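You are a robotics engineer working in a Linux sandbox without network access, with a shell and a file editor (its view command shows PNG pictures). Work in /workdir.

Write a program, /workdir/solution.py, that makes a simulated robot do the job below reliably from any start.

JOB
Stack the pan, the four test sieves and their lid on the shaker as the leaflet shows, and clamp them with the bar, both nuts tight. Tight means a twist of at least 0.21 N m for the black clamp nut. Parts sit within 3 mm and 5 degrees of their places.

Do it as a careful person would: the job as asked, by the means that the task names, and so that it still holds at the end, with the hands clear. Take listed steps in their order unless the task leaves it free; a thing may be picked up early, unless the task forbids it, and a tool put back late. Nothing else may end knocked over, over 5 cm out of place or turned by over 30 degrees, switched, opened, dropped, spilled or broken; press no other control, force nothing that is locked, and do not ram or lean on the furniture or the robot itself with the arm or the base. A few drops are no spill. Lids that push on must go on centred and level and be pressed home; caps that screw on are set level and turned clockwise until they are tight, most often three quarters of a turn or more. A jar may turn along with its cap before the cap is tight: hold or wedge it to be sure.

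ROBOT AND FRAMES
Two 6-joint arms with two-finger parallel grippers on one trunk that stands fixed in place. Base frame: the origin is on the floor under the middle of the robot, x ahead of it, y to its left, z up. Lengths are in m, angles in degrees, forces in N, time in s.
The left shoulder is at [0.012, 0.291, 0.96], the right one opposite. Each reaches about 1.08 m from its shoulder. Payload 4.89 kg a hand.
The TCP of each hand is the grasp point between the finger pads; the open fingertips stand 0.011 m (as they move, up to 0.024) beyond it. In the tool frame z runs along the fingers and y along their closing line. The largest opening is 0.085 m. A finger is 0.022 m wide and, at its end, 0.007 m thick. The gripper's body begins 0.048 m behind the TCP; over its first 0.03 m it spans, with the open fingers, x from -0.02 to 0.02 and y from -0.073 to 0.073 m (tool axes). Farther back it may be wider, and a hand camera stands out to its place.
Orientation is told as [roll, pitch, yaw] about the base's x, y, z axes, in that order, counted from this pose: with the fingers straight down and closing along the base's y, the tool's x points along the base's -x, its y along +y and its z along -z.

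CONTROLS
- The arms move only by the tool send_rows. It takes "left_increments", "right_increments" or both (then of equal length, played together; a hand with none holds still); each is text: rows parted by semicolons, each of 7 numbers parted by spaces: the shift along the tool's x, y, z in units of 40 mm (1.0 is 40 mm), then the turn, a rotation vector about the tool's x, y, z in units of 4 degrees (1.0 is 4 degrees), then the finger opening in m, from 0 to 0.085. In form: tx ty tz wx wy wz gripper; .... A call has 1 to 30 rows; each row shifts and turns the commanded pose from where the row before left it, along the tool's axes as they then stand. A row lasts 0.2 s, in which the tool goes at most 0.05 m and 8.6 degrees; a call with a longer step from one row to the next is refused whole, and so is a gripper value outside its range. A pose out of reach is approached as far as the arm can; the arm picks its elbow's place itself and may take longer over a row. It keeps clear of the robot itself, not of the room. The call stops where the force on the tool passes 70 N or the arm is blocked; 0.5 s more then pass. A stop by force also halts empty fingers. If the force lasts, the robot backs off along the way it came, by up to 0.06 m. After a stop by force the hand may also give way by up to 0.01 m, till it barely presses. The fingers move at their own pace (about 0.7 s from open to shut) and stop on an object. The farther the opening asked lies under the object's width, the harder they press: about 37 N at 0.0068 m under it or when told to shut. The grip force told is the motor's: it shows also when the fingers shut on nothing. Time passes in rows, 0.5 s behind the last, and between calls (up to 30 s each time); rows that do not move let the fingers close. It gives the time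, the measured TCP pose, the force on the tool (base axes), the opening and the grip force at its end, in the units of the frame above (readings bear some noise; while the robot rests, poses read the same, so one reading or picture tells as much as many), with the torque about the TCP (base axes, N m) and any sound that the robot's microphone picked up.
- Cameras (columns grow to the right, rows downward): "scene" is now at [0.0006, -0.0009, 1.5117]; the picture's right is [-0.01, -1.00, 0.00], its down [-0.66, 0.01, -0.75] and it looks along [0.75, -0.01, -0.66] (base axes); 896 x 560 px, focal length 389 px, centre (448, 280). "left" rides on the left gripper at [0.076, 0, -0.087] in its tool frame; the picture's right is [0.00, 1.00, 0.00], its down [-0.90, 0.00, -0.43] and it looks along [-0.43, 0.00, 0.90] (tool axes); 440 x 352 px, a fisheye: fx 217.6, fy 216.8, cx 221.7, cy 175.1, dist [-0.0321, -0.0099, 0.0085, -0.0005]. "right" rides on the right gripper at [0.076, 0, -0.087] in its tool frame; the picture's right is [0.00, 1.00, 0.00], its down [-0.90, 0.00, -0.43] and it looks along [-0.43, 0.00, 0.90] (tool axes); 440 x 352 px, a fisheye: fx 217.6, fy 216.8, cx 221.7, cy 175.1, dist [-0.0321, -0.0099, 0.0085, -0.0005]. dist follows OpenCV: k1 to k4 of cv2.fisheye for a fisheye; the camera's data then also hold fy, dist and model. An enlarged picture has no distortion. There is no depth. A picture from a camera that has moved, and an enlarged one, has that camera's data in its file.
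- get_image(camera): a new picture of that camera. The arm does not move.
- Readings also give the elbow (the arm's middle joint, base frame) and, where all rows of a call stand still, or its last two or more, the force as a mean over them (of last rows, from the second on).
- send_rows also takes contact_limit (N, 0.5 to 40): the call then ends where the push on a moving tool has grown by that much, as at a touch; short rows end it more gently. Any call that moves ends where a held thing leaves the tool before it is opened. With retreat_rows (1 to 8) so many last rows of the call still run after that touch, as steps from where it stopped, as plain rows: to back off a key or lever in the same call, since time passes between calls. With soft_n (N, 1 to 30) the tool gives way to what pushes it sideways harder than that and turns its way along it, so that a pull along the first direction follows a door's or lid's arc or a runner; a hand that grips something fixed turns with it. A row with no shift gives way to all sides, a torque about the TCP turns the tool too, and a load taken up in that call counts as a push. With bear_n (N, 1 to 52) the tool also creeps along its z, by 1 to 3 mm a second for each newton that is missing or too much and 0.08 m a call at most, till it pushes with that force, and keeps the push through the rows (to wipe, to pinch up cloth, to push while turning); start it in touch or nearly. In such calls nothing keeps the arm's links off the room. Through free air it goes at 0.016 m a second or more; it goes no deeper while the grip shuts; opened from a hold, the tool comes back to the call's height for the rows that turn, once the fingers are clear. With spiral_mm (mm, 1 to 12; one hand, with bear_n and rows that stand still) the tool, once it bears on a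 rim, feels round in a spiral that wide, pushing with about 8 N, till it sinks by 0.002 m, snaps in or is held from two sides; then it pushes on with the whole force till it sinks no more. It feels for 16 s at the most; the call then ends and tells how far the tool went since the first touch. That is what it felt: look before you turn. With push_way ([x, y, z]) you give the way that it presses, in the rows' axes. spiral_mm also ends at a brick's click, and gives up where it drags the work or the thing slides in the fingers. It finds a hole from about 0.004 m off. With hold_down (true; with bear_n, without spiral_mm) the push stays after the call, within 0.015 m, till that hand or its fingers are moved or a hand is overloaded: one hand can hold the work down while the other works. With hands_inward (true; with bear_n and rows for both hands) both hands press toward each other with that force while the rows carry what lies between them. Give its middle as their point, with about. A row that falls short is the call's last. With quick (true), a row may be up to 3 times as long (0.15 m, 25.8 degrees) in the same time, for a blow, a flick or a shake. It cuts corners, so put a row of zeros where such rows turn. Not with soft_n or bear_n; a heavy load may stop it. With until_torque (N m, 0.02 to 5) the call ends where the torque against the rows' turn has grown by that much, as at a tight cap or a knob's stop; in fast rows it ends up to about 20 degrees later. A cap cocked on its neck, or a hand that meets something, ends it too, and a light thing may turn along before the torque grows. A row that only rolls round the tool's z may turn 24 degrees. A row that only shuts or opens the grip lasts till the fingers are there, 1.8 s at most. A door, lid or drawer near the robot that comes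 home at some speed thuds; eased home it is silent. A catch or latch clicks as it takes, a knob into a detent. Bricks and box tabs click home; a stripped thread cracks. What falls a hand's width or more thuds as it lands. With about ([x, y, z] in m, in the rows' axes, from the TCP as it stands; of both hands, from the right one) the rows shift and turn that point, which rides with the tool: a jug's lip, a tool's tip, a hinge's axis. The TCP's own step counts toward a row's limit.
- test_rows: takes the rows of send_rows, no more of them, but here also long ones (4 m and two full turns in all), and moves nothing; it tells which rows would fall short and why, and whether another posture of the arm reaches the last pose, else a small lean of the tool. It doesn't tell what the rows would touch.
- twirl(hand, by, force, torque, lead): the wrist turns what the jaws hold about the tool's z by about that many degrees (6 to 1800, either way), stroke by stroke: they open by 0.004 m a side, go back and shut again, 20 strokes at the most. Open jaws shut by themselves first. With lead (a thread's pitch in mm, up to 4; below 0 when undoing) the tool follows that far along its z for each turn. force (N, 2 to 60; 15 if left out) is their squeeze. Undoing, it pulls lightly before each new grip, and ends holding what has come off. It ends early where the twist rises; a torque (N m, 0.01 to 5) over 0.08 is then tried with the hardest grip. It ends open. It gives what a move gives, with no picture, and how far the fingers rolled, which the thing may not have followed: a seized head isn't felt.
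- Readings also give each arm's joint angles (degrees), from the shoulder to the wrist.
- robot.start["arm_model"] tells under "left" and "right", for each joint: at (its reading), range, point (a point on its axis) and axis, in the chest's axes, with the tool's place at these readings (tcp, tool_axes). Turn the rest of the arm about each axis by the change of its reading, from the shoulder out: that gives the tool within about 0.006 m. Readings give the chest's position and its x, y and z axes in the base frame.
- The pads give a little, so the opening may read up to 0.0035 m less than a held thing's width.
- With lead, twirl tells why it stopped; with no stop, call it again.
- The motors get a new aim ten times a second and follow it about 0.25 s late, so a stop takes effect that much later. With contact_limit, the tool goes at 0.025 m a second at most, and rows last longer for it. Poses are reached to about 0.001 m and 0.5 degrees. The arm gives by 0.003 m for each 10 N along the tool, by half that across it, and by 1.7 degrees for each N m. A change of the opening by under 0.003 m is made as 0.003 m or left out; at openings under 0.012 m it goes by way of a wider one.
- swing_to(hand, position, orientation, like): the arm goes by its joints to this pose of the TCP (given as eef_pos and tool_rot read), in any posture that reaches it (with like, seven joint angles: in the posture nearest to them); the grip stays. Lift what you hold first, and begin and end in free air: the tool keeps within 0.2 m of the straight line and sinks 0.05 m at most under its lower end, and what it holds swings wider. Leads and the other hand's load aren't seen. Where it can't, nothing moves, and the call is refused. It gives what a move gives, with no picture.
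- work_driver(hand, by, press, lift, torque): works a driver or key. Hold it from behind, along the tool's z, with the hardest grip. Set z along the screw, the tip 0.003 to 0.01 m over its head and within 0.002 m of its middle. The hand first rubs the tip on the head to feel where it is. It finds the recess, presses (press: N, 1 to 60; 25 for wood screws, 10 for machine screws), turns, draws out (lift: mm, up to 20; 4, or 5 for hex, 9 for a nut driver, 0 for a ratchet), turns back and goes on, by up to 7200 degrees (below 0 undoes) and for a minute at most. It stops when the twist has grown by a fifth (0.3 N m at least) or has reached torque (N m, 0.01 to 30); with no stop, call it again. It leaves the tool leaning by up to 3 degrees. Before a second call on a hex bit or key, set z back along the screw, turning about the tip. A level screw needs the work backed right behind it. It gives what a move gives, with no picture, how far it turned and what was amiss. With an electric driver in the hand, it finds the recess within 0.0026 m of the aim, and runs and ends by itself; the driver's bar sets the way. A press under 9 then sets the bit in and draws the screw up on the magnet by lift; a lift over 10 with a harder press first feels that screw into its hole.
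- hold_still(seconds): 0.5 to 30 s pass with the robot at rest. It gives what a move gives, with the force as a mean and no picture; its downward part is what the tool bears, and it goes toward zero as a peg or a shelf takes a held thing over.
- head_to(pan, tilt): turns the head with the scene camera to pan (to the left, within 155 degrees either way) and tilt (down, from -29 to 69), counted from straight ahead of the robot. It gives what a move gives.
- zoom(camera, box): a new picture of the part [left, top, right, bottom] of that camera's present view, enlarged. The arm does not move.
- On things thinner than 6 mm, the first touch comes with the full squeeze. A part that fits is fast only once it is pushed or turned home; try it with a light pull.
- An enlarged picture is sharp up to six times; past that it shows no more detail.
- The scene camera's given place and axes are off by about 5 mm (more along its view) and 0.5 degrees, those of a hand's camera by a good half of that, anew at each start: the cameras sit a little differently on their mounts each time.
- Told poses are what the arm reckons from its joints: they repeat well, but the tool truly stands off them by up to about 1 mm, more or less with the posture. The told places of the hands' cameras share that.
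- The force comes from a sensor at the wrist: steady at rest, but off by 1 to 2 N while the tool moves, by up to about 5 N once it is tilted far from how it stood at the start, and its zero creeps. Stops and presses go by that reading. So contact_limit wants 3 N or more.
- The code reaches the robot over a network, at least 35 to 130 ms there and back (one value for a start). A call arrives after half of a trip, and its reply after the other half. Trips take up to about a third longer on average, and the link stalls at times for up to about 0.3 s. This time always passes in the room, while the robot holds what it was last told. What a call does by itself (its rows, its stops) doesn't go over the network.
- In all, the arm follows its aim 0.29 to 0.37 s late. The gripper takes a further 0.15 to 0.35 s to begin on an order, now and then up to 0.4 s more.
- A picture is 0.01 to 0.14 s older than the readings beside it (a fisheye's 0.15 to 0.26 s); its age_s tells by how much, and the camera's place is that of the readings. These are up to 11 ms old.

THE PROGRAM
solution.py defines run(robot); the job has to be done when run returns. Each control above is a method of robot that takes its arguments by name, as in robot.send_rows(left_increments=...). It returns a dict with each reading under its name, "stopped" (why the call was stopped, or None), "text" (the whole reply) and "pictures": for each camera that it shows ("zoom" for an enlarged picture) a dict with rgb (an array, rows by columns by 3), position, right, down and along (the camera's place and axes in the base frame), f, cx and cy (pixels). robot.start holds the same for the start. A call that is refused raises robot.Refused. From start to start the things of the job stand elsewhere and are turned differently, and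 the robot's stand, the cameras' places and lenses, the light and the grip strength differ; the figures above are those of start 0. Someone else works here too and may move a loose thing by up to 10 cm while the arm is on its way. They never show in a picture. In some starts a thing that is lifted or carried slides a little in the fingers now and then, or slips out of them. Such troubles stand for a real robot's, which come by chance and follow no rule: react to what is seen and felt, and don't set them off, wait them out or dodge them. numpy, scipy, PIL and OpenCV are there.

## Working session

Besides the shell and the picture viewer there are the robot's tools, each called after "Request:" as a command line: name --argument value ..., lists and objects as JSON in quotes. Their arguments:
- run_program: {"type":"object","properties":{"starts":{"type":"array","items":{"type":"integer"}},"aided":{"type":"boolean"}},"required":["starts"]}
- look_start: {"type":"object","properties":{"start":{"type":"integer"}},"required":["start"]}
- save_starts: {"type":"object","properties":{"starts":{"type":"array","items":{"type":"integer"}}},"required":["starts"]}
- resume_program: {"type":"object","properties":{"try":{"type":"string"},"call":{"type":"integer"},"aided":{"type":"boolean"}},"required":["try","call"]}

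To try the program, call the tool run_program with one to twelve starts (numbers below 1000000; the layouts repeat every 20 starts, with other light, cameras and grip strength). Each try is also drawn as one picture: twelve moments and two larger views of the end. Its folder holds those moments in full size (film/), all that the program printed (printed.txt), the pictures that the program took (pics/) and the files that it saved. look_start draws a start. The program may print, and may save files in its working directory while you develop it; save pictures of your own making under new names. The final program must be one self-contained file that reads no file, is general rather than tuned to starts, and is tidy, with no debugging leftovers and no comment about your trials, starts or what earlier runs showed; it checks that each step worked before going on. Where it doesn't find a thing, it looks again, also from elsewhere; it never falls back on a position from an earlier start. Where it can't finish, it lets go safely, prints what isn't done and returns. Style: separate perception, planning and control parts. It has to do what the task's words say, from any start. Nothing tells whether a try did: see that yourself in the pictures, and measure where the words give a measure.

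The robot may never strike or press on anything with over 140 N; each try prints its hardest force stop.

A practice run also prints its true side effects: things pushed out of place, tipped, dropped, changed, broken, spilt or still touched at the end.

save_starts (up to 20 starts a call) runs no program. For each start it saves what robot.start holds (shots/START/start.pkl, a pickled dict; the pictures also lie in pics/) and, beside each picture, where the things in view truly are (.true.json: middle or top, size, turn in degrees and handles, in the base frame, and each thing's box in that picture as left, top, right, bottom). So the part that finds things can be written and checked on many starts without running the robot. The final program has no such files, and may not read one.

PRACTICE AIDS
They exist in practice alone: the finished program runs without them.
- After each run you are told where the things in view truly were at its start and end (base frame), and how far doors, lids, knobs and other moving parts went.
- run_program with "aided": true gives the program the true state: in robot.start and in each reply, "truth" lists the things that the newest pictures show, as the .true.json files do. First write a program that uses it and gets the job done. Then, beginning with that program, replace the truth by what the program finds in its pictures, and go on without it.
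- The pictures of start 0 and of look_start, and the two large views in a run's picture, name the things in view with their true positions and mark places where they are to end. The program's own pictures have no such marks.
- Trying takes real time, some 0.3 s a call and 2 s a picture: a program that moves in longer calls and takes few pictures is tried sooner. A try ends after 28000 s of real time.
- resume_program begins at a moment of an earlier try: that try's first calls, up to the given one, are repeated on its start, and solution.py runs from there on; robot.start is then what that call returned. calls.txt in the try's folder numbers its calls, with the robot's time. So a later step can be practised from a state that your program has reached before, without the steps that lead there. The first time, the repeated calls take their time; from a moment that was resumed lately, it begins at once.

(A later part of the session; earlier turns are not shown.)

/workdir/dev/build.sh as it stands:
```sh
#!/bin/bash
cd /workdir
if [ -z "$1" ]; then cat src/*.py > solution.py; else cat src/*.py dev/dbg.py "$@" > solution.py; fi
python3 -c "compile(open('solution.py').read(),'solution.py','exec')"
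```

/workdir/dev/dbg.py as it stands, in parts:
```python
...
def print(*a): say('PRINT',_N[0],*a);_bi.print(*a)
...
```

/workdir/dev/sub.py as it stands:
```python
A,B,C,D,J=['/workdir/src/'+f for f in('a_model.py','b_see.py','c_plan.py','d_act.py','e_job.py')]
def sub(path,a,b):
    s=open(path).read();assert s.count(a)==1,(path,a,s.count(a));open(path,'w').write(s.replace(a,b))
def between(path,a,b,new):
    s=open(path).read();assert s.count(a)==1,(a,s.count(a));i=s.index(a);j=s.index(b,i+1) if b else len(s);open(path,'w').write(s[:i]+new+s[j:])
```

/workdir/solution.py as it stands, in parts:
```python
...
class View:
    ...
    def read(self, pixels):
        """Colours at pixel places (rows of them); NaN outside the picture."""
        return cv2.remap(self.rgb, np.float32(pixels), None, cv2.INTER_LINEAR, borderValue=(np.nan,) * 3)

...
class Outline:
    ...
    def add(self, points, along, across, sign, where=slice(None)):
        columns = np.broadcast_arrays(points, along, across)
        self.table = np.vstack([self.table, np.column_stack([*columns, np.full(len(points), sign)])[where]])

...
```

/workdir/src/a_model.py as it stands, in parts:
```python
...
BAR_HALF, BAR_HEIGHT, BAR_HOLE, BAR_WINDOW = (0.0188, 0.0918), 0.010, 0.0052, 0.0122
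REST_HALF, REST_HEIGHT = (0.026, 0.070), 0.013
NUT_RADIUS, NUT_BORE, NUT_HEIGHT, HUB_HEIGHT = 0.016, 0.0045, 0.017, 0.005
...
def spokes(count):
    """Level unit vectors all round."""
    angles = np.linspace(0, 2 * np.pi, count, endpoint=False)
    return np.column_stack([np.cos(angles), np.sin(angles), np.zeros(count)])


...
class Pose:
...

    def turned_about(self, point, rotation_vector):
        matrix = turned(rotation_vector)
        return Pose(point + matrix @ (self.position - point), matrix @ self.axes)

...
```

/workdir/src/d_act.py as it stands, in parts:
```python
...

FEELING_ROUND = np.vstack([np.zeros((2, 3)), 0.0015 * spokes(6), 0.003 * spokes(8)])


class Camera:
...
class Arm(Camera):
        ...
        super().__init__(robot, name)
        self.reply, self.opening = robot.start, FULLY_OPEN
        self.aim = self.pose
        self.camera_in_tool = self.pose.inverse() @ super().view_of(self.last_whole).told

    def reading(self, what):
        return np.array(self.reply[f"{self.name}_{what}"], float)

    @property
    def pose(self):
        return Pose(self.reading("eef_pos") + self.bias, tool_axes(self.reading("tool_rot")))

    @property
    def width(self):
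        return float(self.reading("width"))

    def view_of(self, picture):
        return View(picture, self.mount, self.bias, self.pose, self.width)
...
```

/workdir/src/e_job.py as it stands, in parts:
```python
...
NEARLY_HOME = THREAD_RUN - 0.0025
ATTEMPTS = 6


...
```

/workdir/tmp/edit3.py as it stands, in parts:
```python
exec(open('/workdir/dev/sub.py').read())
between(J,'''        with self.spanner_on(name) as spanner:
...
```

```bash
cd /workdir; cat src/b_see.py
```

```text
# ======================================================================================
# Perception
# ======================================================================================


class View:
    """A picture with its camera, and the hand that may stand in its way."""

    def __init__(self, picture, mount, bias, hand=None, opening=FULLY_OPEN):
        self.picture, self.hand, self.opening = picture, hand, opening
        self.rgb = cv2.GaussianBlur(np.float32(picture["rgb"]), (0, 0), 0.7)
        self.fisheye = picture.get("model") == "fisheye"
        if self.fisheye:
            rows, columns = np.indices(self.rgb.shape[:2])
            self.rgb[np.hypot(columns - picture["cx"], rows - picture["cy"]) > 1.02 * picture["f"]] = np.nan
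        left, _, right = np.linalg.svd(np.column_stack([picture[k] for k in ("right", "down", "along")]))
        self.told = Pose(np.array(picture["position"]) + bias, left @ right)
        self.camera = self.told @ mount

    def project(self, points, camera=None):
        """Pixel places of points in the base frame."""
        x, y, z = np.moveaxis((camera or self.camera).inward(points), -1, 0)
        lens = self.picture
        if self.fisheye:
            off_axis = np.maximum(np.hypot(x, y), 1e-9)
            angle = np.arctan2(off_axis, z)
            scale = angle * np.polyval([*lens["dist"][::-1], 1.0], angle**2) / off_axis
        else:
            scale = 1 / np.maximum(z, 1e-4)
        return np.stack([lens["cx"] + lens["f"] * x * scale, lens["cy"] + lens.get("fy", lens["f"]) * y * scale], -1) - 0.5

    def read(self, pixels):
        """Colours at pixel places (rows of them); NaN outside the picture."""
        return cv2.remap(self.rgb, np.float32(pixels), None, cv2.INTER_LINEAR, borderValue=(np.nan,) * 3)

    def hidden(self, points):
        """Which points the camera's own gripper covers."""
        covered = np.zeros(points.shape[:-1], bool)
        if self.hand is None:
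            return covered
        eye, points = self.hand.inward(self.camera.position), self.hand.inward(points)
        gap, tip = self.opening / 2, fingertip(self.opening)
        for depth in (0.019, 0.012, 0.0, -0.012):
            share = (eye[0] - depth) / np.maximum(eye[0] - points[..., 0], 1e-6)
            y = np.abs(eye[1] + share * (points[..., 1] - eye[1]))
            z = eye[2] + share * (points[..., 2] - eye[2])
            finger = (z < tip + 0.002) & (y > gap - 0.001) & (y < gap + 0.016) & (abs(depth) < 0.015)
            linkage = (z < tip - 0.036) & (y > gap - 0.004) & (y < gap + 0.02 + 1.3 * (tip - 0.036 - z))
            covered |= (share < 1) & (y < 0.078) & (finger | linkage | (z < -0.046))
        return covered


class Outline:
    """Edge points of a thing in its own frame. Each has the edge's direction, a direction across it and
    whether the picture grows brighter (1), darker (-1) or just differs (0) that way."""

    def __init__(self):
        self.table = np.zeros((0, 10))

    def add(self, points, along, across, sign, where=slice(None)):
        columns = np.broadcast_arrays(points, along, across)
        self.table = np.vstack([self.table, np.column_stack([*columns, np.full(len(points), sign)])[where]])

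    def circle(self, middle, radius, sign, count, where=slice(None)):
        out = spokes(count)
        self.add(middle + radius * out, np.cross(Z, out), out, sign, where)

    def line(self, start, end, across, sign, count):
        self.add(np.linspace(start, end, count), unit(end - start), across, sign)

    def flanks(self, eye, foot, radius, length, sign, count):
        """Both sides of an upright cylinder."""
        sight = (eye - foot) * [1, 1, 0]
        if np.linalg.norm(sight) > 3 * radius:
            share = radius / np.linalg.norm(sight)
            for side in (-1, 1):
                out = share * unit(sight) + side * np.sqrt(1 - share**2) * np.cross(Z, unit(sight))
                self.line(foot + radius * out, foot + radius * out + length * Z, out, sign, count)

    def seen_in(self, view, pose):
        """The points with their pixel places, the unit vectors across the edges there, and the signs."""
        points, along, across = self.table[:, :3], self.table[:, 3:6], self.table[:, 6:9]
        pixels = view.project(pose.outward(points))
        normal = unit((view.project(pose.outward(points + 1e-4 * along)) - pixels)[:, ::-1] * [1, -1])
        normal *= np.sign(np.sum((view.project(pose.outward(points + 1e-4 * across)) - pixels) * normal, 1))[:, None]
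        keep = ~view.hidden(pose.outward(points)) & np.isfinite(view.read(pixels[None])[0, :, 0])
        return points[keep], pixels[keep], normal[keep], self.table[keep, 9]


def facing(eye, middle, radius, count):
    """How squarely the wall of an upright cylinder faces eye at each of count points round it (-1 to 1)."""
    out = spokes(count)
    return np.sum(out * unit(eye - middle - radius * out), 1)


def rectangle_sides(half):
    """For each side of a rectangle: the way out, the side's middle and half of its run."""
    return [(s * out, s * out * a, along * b) for out, along, (a, b) in ((X, Y, half), (Y, X, half[::-1])) for s in (1, -1)]


def ring_outline(eye):
    outline = Outline()
    for radius in (RIM_OUTER, RIM_INNER):
        outline.circle(0 * Z, radius, 0, 120)
    outline.circle(-SIEVE_DEPTH * Z, SIEVE_BORE, 0, 120, facing(eye, -SIEVE_DEPTH * Z, SIEVE_BORE, 120) < -0.15)
    return outline


def lid_outline(eye):
    outline = Outline()
    outline.circle(0 * Z, RIM_OUTER, 0, 120)
    outline.circle(-LID_DISC * Z, RIM_OUTER, 0, 120, facing(eye, 0 * Z, RIM_OUTER, 120) > 0.3)
    outline.circle(0 * Z, KNOB_RADIUS, 1, 40, facing(eye, 0 * Z, KNOB_RADIUS, 40) > 0.05)
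    outline.circle((KNOB_HEIGHT - CHAMFER) * Z, KNOB_RADIUS, 1, 40, facing(eye, KNOB_HEIGHT * Z, KNOB_RADIUS, 40) < -0.05)
    outline.flanks(eye, 0.003 * Z, KNOB_RADIUS, KNOB_HEIGHT - 0.006, 1, 10)
    return outline


def bar_outline(eye):
    outline = Outline()
    for out, middle, run in rectangle_sides(BAR_HALF):
        outline.line(middle - 0.92 * run, middle + 0.92 * run, out, 0, int(np.linalg.norm(run) / 0.0015))
    for side in (1, -1):
        outline.circle(side * ROD_OFFSET * Y, BAR_HOLE, 0, 24)
    outline.circle(0 * Z, BAR_WINDOW, 0, 36)
    return outline


def nut_outline(eye):
    outline, low = Outline(), (HUB_HEIGHT + CHAMFER - NUT_HEIGHT) * Z
    near = facing(eye, 0 * Z, NUT_RADIUS, 60)
    outline.circle(-CHAMFER * Z, NUT_RADIUS, 1, 60, near < 0)
    outline.circle(low, NUT_RADIUS, 1, 60, near > 0.05)
    outline.circle(0 * Z, NUT_RADIUS - CHAMFER, 0, 60, near > 0)
    outline.circle(0 * Z, NUT_BORE, 0, 40)
    return outline


def shaker_outline(eye):
    """The empty shaker; its frame lies in the middle of the plate."""
    outline = Outline()
    for out, middle, run in rectangle_sides(PLATE_HALF):
        slope = (eye - middle) @ out / eye[2]
        if slope > -0.65:
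            middle = middle - Z * PLATE_THICKNESS * (slope > 0)
            outline.line(middle - 0.9 * run, middle + 0.9 * run, out, 1, 30)
    near = facing(eye, RING_HEIGHT * Z, RING_INNER, 72)
    outline.circle(RING_HEIGHT * Z, RING_INNER, 1, 72, near < -0.24)
    outline.circle(RING_HEIGHT * Z, RING_OUTER, -1, 72, near > 0.24)
    for side in (1, -1):
        outline.flanks(eye, side * ROD_OFFSET * Y + 0.05 * Z, ROD_RADIUS, ROD_LENGTH - 0.056, 1, 25)
    return outline


def rod_tips_outline(eye):
    """What stands of the rods over the bar, in the shaker's frame."""
    outline = Outline()
    for side in (1, -1):
        tip = side * ROD_OFFSET * Y + ROD_LENGTH * Z
        outline.circle(tip, ROD_RADIUS - CHAMFER, 0, 30)
        outline.circle(tip - CHAMFER * Z, ROD_RADIUS, 0, 30, facing(eye, tip, ROD_RADIUS, 30) < 0.05)
        outline.flanks(eye, tip - 0.015 * Z, ROD_RADIUS, 0.013, 0, 10)
    return outline


OUTLINES = {RING: ring_outline, LID: lid_outline, BAR: bar_outline, NUT: nut_outline}
PROFILE_STEP = 0.25


def edges_across(view, pixels, normal, signs, reach):
    """Two tables over the points and the offsets across them: where the nearest edge lies, and how clear it is."""
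    steps = np.arange(-reach, reach + 0.01, PROFILE_STEP)
    line, along = pixels[:, None] + steps[:, None] * normal[:, None], normal[:, None, ::-1] * [1, -1]
    profiles = np.mean([view.read(line + aside * along) for aside in (-2, -1, 0, 1, 2)], 0)
    slopes = ndimage.gaussian_filter1d(profiles, 2, axis=1, order=1, mode="nearest") / PROFILE_STEP
    change = np.where(signs[:, None] == 0, np.linalg.norm(slopes, axis=-1) / np.sqrt(3), signs[:, None] * slopes.mean(-1))
    strength = np.nan_to_num(change / (profiles.mean(-1) + 25))
    strength *= (strength > 0.008) & (strength == ndimage.maximum_filter1d(strength, 9, axis=1))
    nearest = ndimage.distance_transform_edt(strength == 0, (1e4, 1), return_distances=False, return_indices=True)[1]
    strength = np.take_along_axis(strength, nearest, 1)
    return steps[nearest], strength / (strength + 0.012)


def best_match(slopes, places, clarity, start, spread):
    """Slide points onto their nearest edges from many guesses round start; give the best state and its support.

    slopes tells how many pixels each point moves across its edge for each element of the state.
    """
    guesses = np.random.default_rng(0).normal(size=(int(20 + 700 * spread), len(start)))
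    guesses[0] = 0
    states, rows = start + spread * guesses, np.arange(len(slopes))
    squares = (slopes[:, :, None] * slopes[:, None]).reshape(len(slopes), -1)
    for softness in (4, 3, 2, 1.5, 1, 1, 0.8, 0.8, 0.8):
        moves = (states - start) @ slopes.T
        columns = np.clip(np.rint(moves / PROFILE_STEP).astype(int) + places.shape[1] // 2, 0, places.shape[1] - 1)
        misses, weights = places[rows, columns] - moves, clarity[rows, columns]
        support = np.mean(weights * np.exp(-(misses**2) / 2), 1)
        weights = weights / (1 + (misses / softness) ** 2) ** 2
        stiffness = (weights @ squares).reshape(-1, len(start), len(start)) + 0.25 * np.eye(len(start))
        states = states + np.linalg.solve(stiffness, ((weights * misses) @ slopes - 0.25 * states)[..., None])[..., 0]
    best = np.argmax(support - 0.008 * np.sum(states**2, 1))
    return states[best], support[best]


@dataclass
class Fit:
    pose: Pose
    mount: Pose
    support: float


def fit_outline(views, outline_from, pose, freedom, mount_freedom=(0,) * 6):
    """Move pose (and, if it is free, the camera's mount) till the outline lies on the pictures' edges.

    A freedom is how far each of three shifts and three turns may be expected to go.
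    """
    mount = views[0].told.inverse() @ views[0].camera
    scale = np.array([*freedom, *mount_freedom], float)
    basis = np.diag(scale)[scale > 0]

    def placed(state):
        return [start @ Pose(step[:3], turned(step[3:])) for start, step in zip((pose, mount), (state @ basis).reshape(2, 6))]

    state, support = np.zeros(len(basis)), 0.0
    for spread in (1.0, 0.3, 0.05):
        thing, camera = placed(state)
        nudged = [placed(state + nudge) for nudge in 0.01 * np.eye(len(state))]
        seen, slopes = [], []
        for view in views:
            view.camera = view.told @ camera
            points, pixels, normal, signs = outline_from(thing.inward(view.camera.position)).seen_in(view, thing)
            if len(points) >= 12:
                seen.append((view, pixels, normal, signs))
                moved = np.array([view.project(t.outward(points), view.told @ c) for t, c in nudged])
                slopes.append(np.sum((moved - pixels) * normal, 2).T / 0.01)
        if not seen:
            return Fit(pose, mount, 0.0)
        slopes = np.vstack(slopes)
        reach = int(5 + 2.5 * spread * np.linalg.norm(slopes, axis=1).max())
        places, clarity = (np.vstack(table) for table in zip(*(edges_across(*points, reach) for points in seen)))
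        state, support = best_match(slopes, places, clarity, state, spread)
    return Fit(*placed(state), support)


def fit_part(view, kind, pose, shift, lean, rise=None):
    """A part that lies about shift, rise and lean off pose."""
    return fit_outline([view], OUTLINES[kind], pose, [shift, shift, rise or shift, lean, lean, 2 * (kind is BAR)])


def fit_held_part(view, kind, pose):
    """A part between the fingers, where it may have slid and swung."""
    play = [0.0015, 0.005, 0.005, 9, 2, 2] if kind is BAR else [0.005, 0.0015, 0.005, 2, 9, 0]
    starts = pose, fit_outline([view], OUTLINES[kind], pose, play).pose
    still, slid = (fit_part(view, kind, start, 0.002, 2) for start in starts)
    return slid if slid.support > still.support + 0.02 else still


CELL = 0.0015
HUES = {"red": 3, "yellow": 47, "green": 135, "blue": 213}


def cues_of(name):
    """What tells a thing from above: (cue, weight, height over its top face, outline or points)."""

    def discs(*radii):
        return np.vstack([radius * spokes(36) for radius in radii])

    overhead = 10 * Z
    if name == "shaker":
        plate = Outline()
        for out, middle, run in rectangle_sides(PLATE_HALF):
            plate.line(middle - run, middle + run, out, 0, 60)
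        plate.circle(0 * Z, RING_OUTER, 0, 120)
        body = plate.table[:240, :3] + 0.011 * plate.table[:240, 6:9]
        return [("edge", 0.6, 0, plate), ("dark", 0.6, 0, 0.9 * plate.table[:, :3]), ("dark", -0.6, -0.008, body)]
    kind = kind_of(name)
    if kind is BAR:
        face = np.array([(x, y, 0) for x in (-0.013, 0.013) for y in np.linspace(-0.085, 0.085, 30)])
        return [("edge", 1.2, 0, bar_outline(overhead)), ("dark", -0.4, 0, face)]
    if kind is NUT:
        rim = Outline()
        rim.circle(0 * Z, NUT_RADIUS, 0, 60)
        return [("edge", 0.5, -0.001, rim), ("dark", 0.8, -0.006, discs(0.009, 0.014)), ("dark", -0.7, -0.006, discs(0.023))]
    knob = ("dark", 0.5 if kind is LID else -0.5, KNOB_HEIGHT / 2, discs(0.003, 0.0065))
    if kind is LID:
        rim = Outline()
        rim.circle(0 * Z, RIM_OUTER, 0, 120)
        return [("edge", 0.8, 0, rim), knob, ("dark", -0.7, 0, discs(0.024, 0.036)), ("colour", -1.0, 0, discs(0.046))]
    rim, wall = ring_outline(overhead), discs(WALL)
    if name == "pan":
        return [("edge", 1.1, 0, rim), knob, ("colour", -1.5, -0.013, wall)]
    return [("edge", 0.6, 0, rim), (name, 2.2, -0.013, wall), ("colour", -1.0, -0.013, wall)]


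class Overhead:
    """Level planes of some views, redrawn as seen from above, to search for things in."""

    def __init__(self, views, middle, half):
        self.views, self.layers = views, {}
        x, y = np.meshgrid(*(m + np.arange(-h, h, CELL) for m, h in zip(middle, half)), indexing="ij")
        self.grid = np.dstack([x, y, 0 * x])

    def layer(self, height):
        """Maps of the cues in the plane at height; they are zero where no view sees it."""
        height = round(height, 4)
        if height not in self.layers:
            points, rgb = self.grid + height * Z, np.full(self.grid.shape, np.nan, np.float32)
            for view in self.views:
                rgb = np.where(np.isnan(rgb) & ~view.hidden(points)[..., None], view.read(view.project(points)), rgb)
            logs = np.log(rgb + 12)
            logs -= np.nanmedian(logs[::4, ::4], (0, 1))
            red, green, blue = np.moveaxis(np.nan_to_num(logs), -1, 0)
            slope = np.nan_to_num(np.gradient(logs, axis=0) + 1j * np.gradient(logs, axis=1))
            tint = red + green * np.exp(2j * np.pi / 3) + blue * np.exp(-2j * np.pi / 3)
            cues = {
                "edge": np.mean(slope**2, -1) / (np.mean(np.abs(slope) ** 2, -1) + 0.025**2),
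                "dark": np.clip((-np.maximum(np.maximum(red, green), blue) - 0.3) / 0.25, 0, 1),
                "colour": np.clip((np.abs(tint) - 0.22) / 0.25, 0, 1),
            }
            for name, hue in HUES.items():
                cues[name] = cues["colour"] * np.clip(3 - np.abs(wrapped(np.angle(tint, deg=True) - hue)) / 9, 0, 1)
            self.layers[height] = cues
        return self.layers[height]

    def likeness(self, cues, height, yaw):
        """For each place: how much it looks like a thing with these cues that has its top face at height."""
        total = 0
        for cue, weight, rise, shape in cues:
            table = shape.table if cue == "edge" else shape
            cells = np.rint(table[:, :3] @ turned(yaw * Z).T / CELL).astype(int)[:, :2]
            values = ((table[:, 6] + 1j * table[:, 7]) * np.exp(1j * np.radians(yaw))) ** 2 if cue == "edge" else 1
            size = np.abs(cells).max()
            kernel = np.zeros((2 * size + 1,) * 2, complex)
            np.add.at(kernel, tuple((cells + size).T), values * weight / len(cells))
            for part in (np.real, np.imag)[: 1 + (cue == "edge")]:
                image = np.float32(part(self.layer(height + rise)[cue]))
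                total = total + cv2.filter2D(image, -1, np.float32(part(kernel)), borderType=cv2.BORDER_CONSTANT)
        return total

    def find(self, name, height, taken=(), within=np.inf, favour=0.0):
        """The likeliest pose of a thing, outside the solids taken and within so far of the middle, and its likeness.

        Close to the middle, the likeness is raised by favour.
        """
        from_middle = np.linalg.norm(self.grid - self.grid.mean((0, 1)), axis=-1)
        free = from_middle < within
        for solid in taken:
            free &= solid.distance(self.grid + solid.pose.position[2] * Z) > 0.004
        yaws = {"bar": np.arange(-90, 90, 3), "shaker": np.arange(-30, 31, 2)}.get(name, [0])
        cues, found = cues_of(name), []
        for yaw in yaws:
            scores = np.where(free, self.likeness(cues, height, yaw), -1)
            cell = np.unravel_index(scores.argmax(), scores.shape)
            found.append((Pose(self.grid[cell] + height * Z, turned(yaw * Z)), scores[cell], from_middle[cell]))
        pose, likeness, distance = max(found, key=lambda match: match[1])
        return pose, likeness + favour * (distance < 0.015)
```

```bash
cd /workdir; dev/build.sh; python3 - <<'E'
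import ast,re
s=open('solution.py').read()
t=ast.parse(s)
names=set()
for n in ast.walk(t):
    if isinstance(n,(ast.FunctionDef,ast.ClassDef)): names.add(n.name)
    if isinstance(n,ast.Name) and isinstance(n.ctx,ast.Store): names.add(n.id)
    if isinstance(n,ast.Attribute) and isinstance(n.ctx,ast.Store): names.add(n.attr)
    if isinstance(n,ast.alias): names.add((n.asname or n.name))
    if isinstance(n,ast.arg): names.add(n.arg)
for k in sorted(names):
    if len(re.findall(r'\b'+re.escape(k)+r'\b',s))<2: print('unused',k)
print(len(s.splitlines()), max(map(len,s.splitlines())))
E
grep -n -i "truth\|debug\|open(\|start [0-9]\|trial" solution.py; cat dev/dbg.py; which pyflakes ruff flake8
```

```text
unused REST_HALF
unused __matmul__
unused turned_about
1435 126


import pickle as _pk, time as _time, traceback as _tb, builtins as _bi
from PIL import Image as _Im
np.set_printoptions(precision=4,suppress=True,linewidth=200)
_log=open('log.txt','w');_N=[0];SAVE=True;_SPY=[None]
def say(*a): _bi.print(*[np.round(x,2) if isinstance(x,np.ndarray) and np.abs(x).max()>2 else x for x in a],file=_log,flush=True)
def print(*a): say('PRINT',_N[0],*a);_bi.print(*a)
class Spy:
    def __init__(s,r): s.r=r;s.start=r.start;s.Refused=r.Refused;s.truth=r.start.get('truth');s.last=None;_SPY[0]=s
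    def __getattr__(s,name):
        def call(**kw):
            _N[0]+=1;t=getattr(s.r,name)(**kw)
            if t.get('truth') is not None: s.truth=t['truth']
            if name in('send_rows','hold_still','twirl'):
                h='left' if 'left_increments' in kw else 'right' if 'right_increments' in kw else kw.get('hand',s.last or 'left');s.last=h
                rows=kw.get(h+'_increments','');o={k:v for k,v in kw.items() if 'increments' not in k}
                say(' #%d %.1f %s %s n%d'%(_N[0],t['clock'],name[:4],h[0],len(rows.split(';'))),o or '',t[h+'_eef_pos'],t[h+'_tool_rot'],'F',t[h+'_force'],'T',t[h+'_torque'],'w',t[h+'_width'],t[h+'_grip_force'],
                    ' | '.join(l[:300] for l in t['text'].split('\n') if not l.startswith(('left','right','chest','head','clock'))))
            return t
        return call
def flat(p): return p and (p.position,p.axes)
def keep(view,name,**extra):
    _Im.fromarray(view.picture['rgb']).save(name+'.png')
    _pk.dump(dict(picture={k:v for k,v in view.picture.items() if k!='rgb'},camera=flat(view.camera),hand=flat(view.hand),opening=view.opening,truth=_SPY[0].truth,**extra),open(name+'.pk','wb'))
def near_truth(p,key):
    T=[t for t in _SPY[0].truth or [] if any(k in t['name'] for k in dict(rin=('test sieve','pan'),lid=('lid',),bar=('clamp bar',),nut=('nut',)).get(key,()))]
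    top=lambda t:np.array([*t['centre'][:2],t['foot_top_z'][1]-(.024 if key=='lid' else 0)])
    if not T: return ''
    t=min(T,key=lambda t:np.linalg.norm(top(t)-p.position));return 'err %s tilt %s'%(np.round((p.position-top(t))*1000,1),t.get('tilt'))
_fit=fit_outline;_QUIET=False
def fit_outline(views,outline_from,pose,freedom,*a):
    r=_fit(views,outline_from,pose,freedom,*a)
    if _QUIET: return r
    nm=getattr(outline_from,'__name__','x')[:3]
    say('  fit',_N[0],nm,'at',r.pose.position,'d',np.round((r.pose.position-pose.position)*1000,1),np.round(turn_of(r.pose.axes@pose.axes.T),1),'lean %.1f sup %.2f'%(r.pose.lean,r.support),*((r.mount.position*1000,turn_of(r.mount.axes)) if a else ()),near_truth(r.pose,nm))
    if SAVE:
        for i,v in enumerate(views): keep(v,'v%03d_%s%d'%(_N[0],nm,i),start=flat(pose),fit=flat(r.pose),freedom=freedom)
    return r
_find=Overhead.find
def _f(s,name,height,*a,**k):
    r=_find(s,name,height,*a,**k);say('  find',_N[0],name,r[0].position,'%.0f'%r[0].yaw,'like %.2f'%r[1])
    if SAVE:
        for i,v in enumerate(s.views): keep(v,'v%03d_find%d'%(_N[0],i))
    return r
Overhead.find=_f
_pg=plan_grip
def plan_grip(name,*a,**k):
    g=_pg(name,*a,**k);say('PLAN',name,g.hand,'cost %.2f'%g.cost,'tool',np.round(tool_angles((turned(g.pick_yaw*Z)@g.grasp.axes))),np.round(tool_angles((turned(g.seat_yaw*Z)@g.grasp.axes))));return g
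_ps=plan_strokes
def plan_strokes(*a):
    g=_ps(*a);say('STROKES',g.hand,g.middle,g.half,'cost %.1f'%g.cost,np.round(tool_angles(g.grasp.axes)));return g
_seated=seated
def seated(name,pose,seat):
    r=_seated(name,pose,seat)
    if np.linalg.norm(pose.position-seat.position)<.05: say('SEAT',_N[0],name,np.round(seat.inward(pose.position)*1000,1),'lean %.1f'%pose.lean,r)
    return r
_TW=[];_tw=Spanner.twist.fget
def _twist(s): r=_tw(s);_TW.append(r);return r
Spanner.twist=property(_twist)
_hs=Spanner.hard_stroke
def _hard(s):
    _TW.clear();r=_hs(s);say('HARD',_N[0],np.round(_TW,2),'%.2f'%r);return r
Spanner.hard_stroke=_hard
_de=Job.descent
def _descent(s,name,sp):
    r=_de(s,name,sp);say('DESCENT',_N[0],name,'%.2f'%(r*1000));return r
Job.descent=_descent
_fh=fit_held_part
def _held(view,kind,pose):
    global _QUIET
    _QUIET=True;r=_fh(view,kind,pose);_QUIET=False;nm=OUTLINES[kind].__name__[:3]
    say('  held',_N[0],nm,'at',r.pose.position,'d',np.round((r.pose.position-pose.position)*1000,1),np.round(turn_of(r.pose.axes@pose.axes.T),1),'lean %.1f sup %.2f'%(r.pose.lean,r.support),near_truth(r.pose,nm))
    if SAVE: keep(view,'v%03d_%s0'%(_N[0],nm),start=flat(pose),fit=flat(r.pose),freedom=None)
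    return r
fit_held_part=_held
def _state(s):
    b=s.bench
    return dict(shaker=flat(b.shaker),loose={k:flat(v) for k,v in b.loose.items()},placed={k:flat(v) for k,v in b.placed.items()},cams={c.name:(flat(c.mount),c.bias) for c in (*s.arms.values(),s.scene)},opening={h:a.opening for h,a in s.arms.items()},call=_N[0],arm=s.arm.name,astray=s.astray,thread=b.thread_start)
Job.state=_state
def restored(robot,st):
    pics={}
    for c in('left','right','scene'): pics.update(robot.get_image(camera=c)['pictures'])
    robot.start['pictures']=pics
    j=Job(Spy(robot));b=j.bench;b.shaker=Pose(*st['shaker']);b.loose={k:Pose(*v) for k,v in st['loose'].items()};b.placed={k:Pose(*v) for k,v in st['placed'].items()}
    for h,a in j.arms.items(): a.mount=Pose(*st['cams'][h][0]);a.rebase(st['cams'][h][1]);a.opening=st['opening'][h]
    j.scene.bias=st['cams']['scene'][1];j.arm=j.arms[st['arm']];j.astray=st['astray'];b.thread_start=st.get('thread',{});return j
_att=Job.attempt
def _attempt(s,step,*a):
    say('==',step.__name__,*a,'from call',_N[0])
    if s.bench.shaker: _pk.dump(s.state(),open('state_%03d.pk'%_N[0],'wb'))
    r=_att(s,step,*a)
    if step.__name__=='survey': keep(s.scene.enlarged(np.array([(1.2,y,z) for y in(0.02,.48) for z in(.74,1.02)])),'leaflet')
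    return r
Job.attempt=_attempt
_run=run
def run(robot):
    try: _run(Spy(robot))
    except Exception: say(_tb.format_exc());_bi.print(_tb.format_exc()[-300:])
_fol=Arm.follow
def _follow(s,poses,**o):
    r=_fol(s,poses,**o);say('   aim',np.round((poses[-1].position-s.pose.position)*1000,1),np.round(turn_of(poses[-1].axes@s.pose.axes.T),1),'stop' if r else '');return r
Arm.follow=_followwhich: no pyflakes in (/usr/local/sbin:/usr/local/bin:/usr/sbin:/usr/bin:/sbin:/bin)
which: no ruff in (/usr/local/sbin:/usr/local/bin:/usr/sbin:/usr/bin:/sbin:/bin)
which: no flake8 in (/usr/local/sbin:/usr/local/bin:/usr/sbin:/usr/bin:/sbin:/bin)
```

```bash
cd /workdir; python3 - <<'E'
exec(open('dev/sub.py').read())
sub(A,'REST_HALF, REST_HEIGHT = (0.026, 0.070), 0.013','REST_HEIGHT = 0.013')
between(A,'    def turned_about(self','    @property\n    def yaw','')
sub(D,'FEELING_ROUND = np.vstack([np.zeros((2, 3)), 0.0015 * spokes(6), 0.003 * spokes(8)])\n\n','')
sub(J,'ATTEMPTS = 6\n','FEELING_ROUND = np.vstack([np.zeros((2, 3)), 0.0015 * spokes(6), 0.003 * spokes(8)])\nATTEMPTS = 6\n')
E
grep -rn "turned_about\|REST_HALF" src dev/dbg.py; head -12 src/d_act.py; dev/build.sh; cp -r src src_v4; python3 -c "import solution"
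```

```text
# ======================================================================================
# Control
# ======================================================================================


class Camera:
    """A camera, with the corrections that calibration has found for it."""

    def __init__(self, robot, name):
        self.robot, self.name = robot, name
```

Request:
run_program --starts '[62,63,64,65,66]'

```text
start 62: the program ran to its end; ended at 999 s after 450 calls; force stops 0; side effects: none; picture: runs/034_start62/film.png
truly, at the start (base frame, m): steel catch pan middle [0.802, -0.171, 0.756], turned -96.0 degrees; blue test sieve middle [0.898, 0.427, 0.756], turned -92.0 degrees; green test sieve middle [0.744, -0.313, 0.756], turned -109.0 degrees; yellow test sieve middle [0.702, 0.361, 0.756], turned -68.0 degrees; red test sieve middle [0.912, 0.271, 0.756], turned -73.0 degrees; sieve lid middle [0.977, -0.19, 0.757], turned -66.0 degrees; clamp bar middle [0.708, 0.029, 0.758], turned -87.0 degrees; black clamp nut middle [0.66, 0.159, 0.748], turned -29.0 degrees; black clamp nut middle [0.697, -0.12, 0.748], turned 6.0 degrees; bar rest middle [0.708, 0.029, 0.746], turned -87.0 degrees
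truly, at the end (base frame, m): steel catch pan middle [0.875, 0.05, 0.81], turned -96.0 degrees; blue test sieve middle [0.875, 0.05, 0.835], turned -92.0 degrees; green test sieve middle [0.875, 0.05, 0.86], turned -109.0 degrees; yellow test sieve middle [0.875, 0.05, 0.885], turned -67.0 degrees; red test sieve middle [0.876, 0.05, 0.91], turned -73.0 degrees; sieve lid middle [0.875, 0.05, 0.936], turned -66.0 degrees; clamp bar middle [0.875, 0.051, 0.934], turned -90.0 degrees; black clamp nut middle [0.875, 0.124, 0.947], turned -86.0 degrees; black clamp nut middle [0.875, -0.024, 0.947], turned -30.0 degrees
the nut left stands a twist of 0.64 N m
the nut right stands a twist of 0.55 N m
the nut left stands a twist of 0.44 N m
The stack is clamped.

start 63: the program ran to its end; ended at 982 s after 450 calls; force stops 0; side effects: none; picture: runs/034_start63/film.png
truly, at the start (base frame, m): steel catch pan middle [0.803, -0.167, 0.756], turned -88.0 degrees; blue test sieve middle [0.919, 0.414, 0.756], turned -96.0 degrees; green test sieve middle [0.859, -0.299, 0.756], turned -88.0 degrees; yellow test sieve middle [0.723, 0.318, 0.756], turned -94.0 degrees; red test sieve middle [0.89, 0.273, 0.756], turned -100.0 degrees; sieve lid middle [1.028, -0.076, 0.757], turned -112.0 degrees; clamp bar middle [0.682, 0.056, 0.758], turned -103.0 degrees; black clamp nut middle [0.76, 0.19, 0.748], turned -29.0 degrees; black clamp nut middle [0.662, -0.112, 0.748], turned -18.0 degrees
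truly, at the end (base frame, m): steel catch pan middle [0.876, 0.05, 0.81], turned -87.0 degrees; blue test sieve middle [0.876, 0.051, 0.835], turned -95.0 degrees; green test sieve middle [0.876, 0.051, 0.86], turned -88.0 degrees; yellow test sieve middle [0.876, 0.05, 0.885], turned -93.0 degrees; red test sieve middle [0.875, 0.05, 0.91], turned -101.0 degrees; sieve lid middle [0.875, 0.05, 0.936], turned -112.0 degrees; clamp bar middle [0.875, 0.05, 0.934], turned -90.0 degrees; black clamp nut middle [0.875, 0.124, 0.947], turned -71.0 degrees; black clamp nut middle [0.875, -0.024, 0.947], turned -44.0 degrees
the nut left stands a twist of 0.43 N m
the nut right stands a twist of 0.41 N m
the nut left stands a twist of 0.44 N m
The stack is clamped.

start 64: the program ran to its end; ended at 996 s after 441 calls; force stops 0; side effects: none; picture: runs/034_start64/film.png
truly, at the start (base frame, m): steel catch pan middle [0.794, -0.172, 0.756], turned -99.0 degrees; blue test sieve middle [0.929, 0.448, 0.756], turned -89.0 degrees; green test sieve middle [0.927, -0.33, 0.756], turned -110.0 degrees; yellow test sieve middle [0.722, 0.31, 0.756], turned -97.0 degrees; red test sieve middle [0.879, 0.296, 0.756], turned -74.0 degrees; sieve lid middle [0.99, -0.155, 0.757], turned -115.0 degrees; clamp bar middle [0.702, 0.061, 0.758], turned -73.0 degrees; black clamp nut middle [0.658, 0.209, 0.748], turned -8.0 degrees; black clamp nut middle [0.674, -0.139, 0.748], turned -10.0 degrees
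truly, at the end (base frame, m): steel catch pan middle [0.876, 0.05, 0.81], turned -100.0 degrees; blue test sieve middle [0.876, 0.05, 0.835], turned -90.0 degrees; green test sieve middle [0.876, 0.05, 0.86], turned -108.0 degrees; yellow test sieve middle [0.875, 0.05, 0.885], turned -99.0 degrees; red test sieve middle [0.875, 0.051, 0.91], turned -74.0 degrees; sieve lid middle [0.876, 0.05, 0.936], turned -115.0 degrees; clamp bar middle [0.875, 0.05, 0.934], turned -90.0 degrees; black clamp nut middle [0.875, 0.124, 0.947], turned -50.0 degrees; black clamp nut middle [0.875, -0.024, 0.947], turned -25.0 degrees
the nut left stands a twist of 0.36 N m
the nut right stands a twist of 0.30 N m
the nut left stands a twist of 0.43 N m
The stack is clamped.

start 65: the program ran to its end; ended at 1011 s after 454 calls; force stops 0; side effects: none; picture: runs/034_start65/film.png
truly, at the start (base frame, m): steel catch pan middle [0.796, -0.14, 0.756], turned -107.0 degrees; blue test sieve middle [0.901, 0.448, 0.756], turned -86.0 degrees; green test sieve middle [0.908, -0.318, 0.756], turned -129.0 degrees; yellow test sieve middle [0.702, 0.379, 0.756], turned -71.0 degrees; red test sieve middle [0.901, 0.285, 0.756], turned -77.0 degrees; sieve lid middle [0.978, -0.16, 0.757], turned -101.0 degrees; clamp bar middle [0.71, 0.065, 0.758], turned -93.0 degrees; black clamp nut middle [0.723, 0.277, 0.748], turned -16.0 degrees; black clamp nut middle [0.663, -0.07, 0.748], turned 24.0 degrees
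truly, at the end (base frame, m): steel catch pan middle [0.875, 0.05, 0.81], turned -108.0 degrees; blue test sieve middle [0.875, 0.051, 0.835], turned -87.0 degrees; green test sieve middle [0.875, 0.05, 0.86], turned -127.0 degrees; yellow test sieve middle [0.875, 0.05, 0.885], turned -71.0 degrees; red test sieve middle [0.876, 0.051, 0.91], turned -76.0 degrees; sieve lid middle [0.875, 0.05, 0.936], turned -101.0 degrees; clamp bar middle [0.875, 0.05, 0.934], turned -90.0 degrees; black clamp nut middle [0.875, 0.124, 0.947], turned -68.0 degrees; black clamp nut middle [0.875, -0.024, 0.947], turned -2.0 degrees
the nut left stands a twist of 0.46 N m
the nut right stands a twist of 0.41 N m
the nut left stands a twist of 0.46 N m
The stack is clamped.

start 66: the program ran to its end; ended at 1016 s after 454 calls; force stops 0; side effects: none; picture: runs/034_start66/film.png
truly, at the start (base frame, m): steel catch pan middle [0.791, -0.172, 0.756], turned -103.0 degrees; blue test sieve middle [0.963, 0.424, 0.756], turned -107.0 degrees; green test sieve middle [0.907, -0.343, 0.756], turned -80.0 degrees; yellow test sieve middle [0.705, 0.391, 0.756], turned -113.0 degrees; red test sieve middle [0.887, 0.28, 0.756], turned -83.0 degrees; sieve lid middle [0.95, -0.182, 0.757], turned -57.0 degrees; clamp bar middle [0.724, 0.015, 0.758], turned -80.0 degrees; black clamp nut middle [0.664, 0.172, 0.748], turned 8.0 degrees; black clamp nut middle [0.662, -0.139, 0.748], turned 11.0 degrees
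truly, at the end (base frame, m): steel catch pan middle [0.875, 0.051, 0.81], turned -104.0 degrees; blue test sieve middle [0.875, 0.051, 0.835], turned -108.0 degrees; green test sieve middle [0.875, 0.05, 0.86], turned -78.0 degrees; yellow test sieve middle [0.876, 0.05, 0.885], turned -112.0 degrees; red test sieve middle [0.876, 0.051, 0.91], turned -83.0 degrees; sieve lid middle [0.875, 0.05, 0.936], turned -57.0 degrees; clamp bar middle [0.875, 0.05, 0.934], turned -90.0 degrees; black clamp nut middle [0.875, 0.124, 0.947], turned -31.0 degrees; black clamp nut middle [0.875, -0.024, 0.947], turned -8.0 degrees
the nut left stands a twist of 0.33 N m
the nut right stands a twist of 0.36 N m
the nut left stands a twist of 0.31 N m
The stack is clamped.
```

View /workdir/runs/034_start64/film.png

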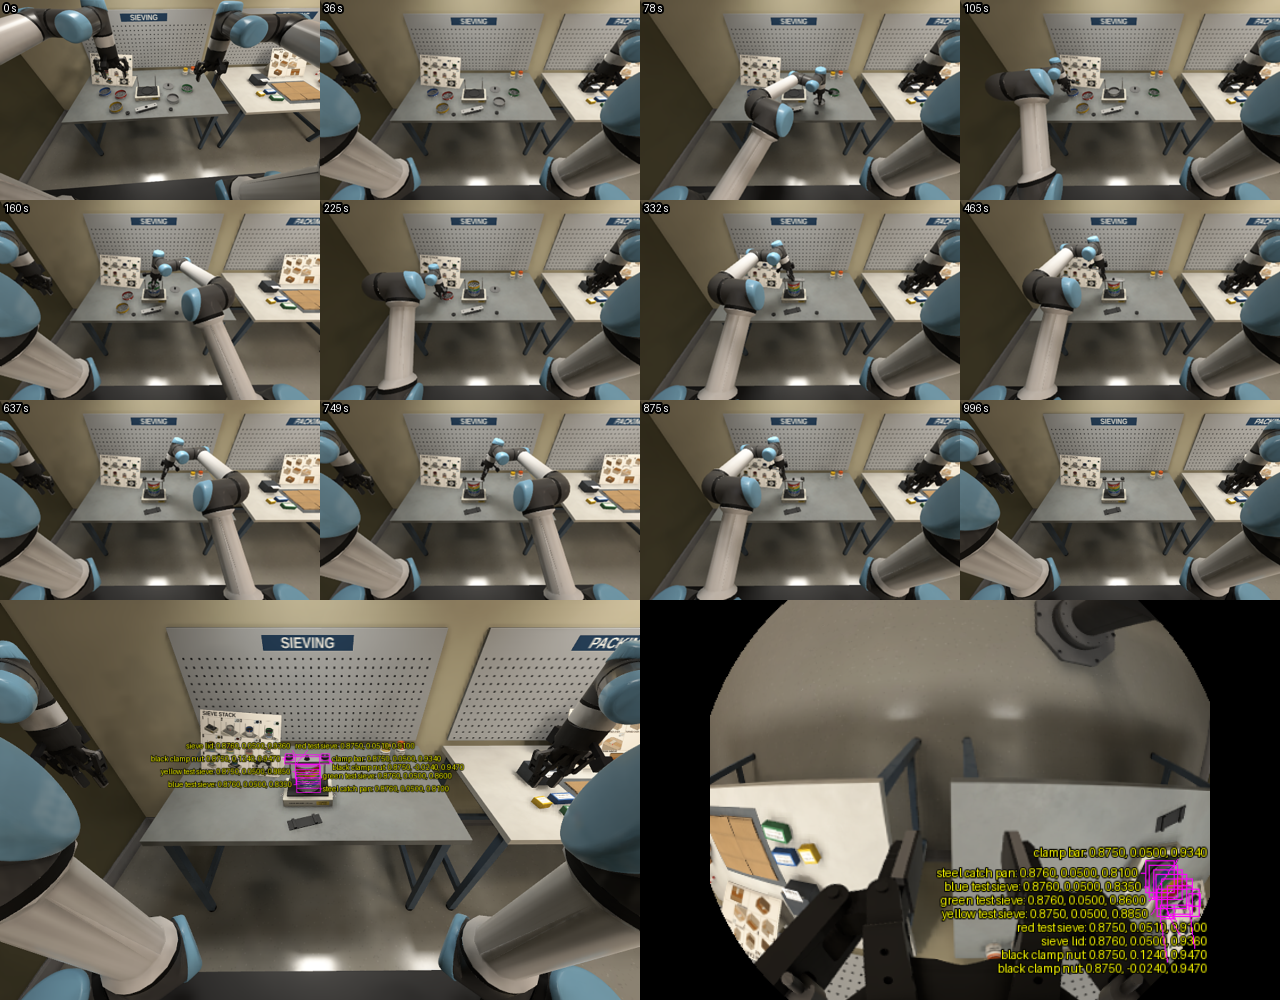

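```bash
cd /workdir; ls runs/034_start64 runs/034_start64/film; tail -5 runs/034_start64/calls.txt | cut -c1-200
```

```text
runs/034_start64:
calls.txt
film
film.png
pics
printed.txt
solution.py

runs/034_start64/film:
00_0s.png
01_36s.png
02_78s.png
03_105s.png
04_160s.png
05_225s.png
06_332s.png
07_463s.png
08_637s.png
09_749s.png
10_875s.png
11_996s.png
437 985.7 s send_rows
438 988.7 s send_rows
439 988.8 s zoom
440 990.6 s send_rows
441 995.8 s send_rows
```

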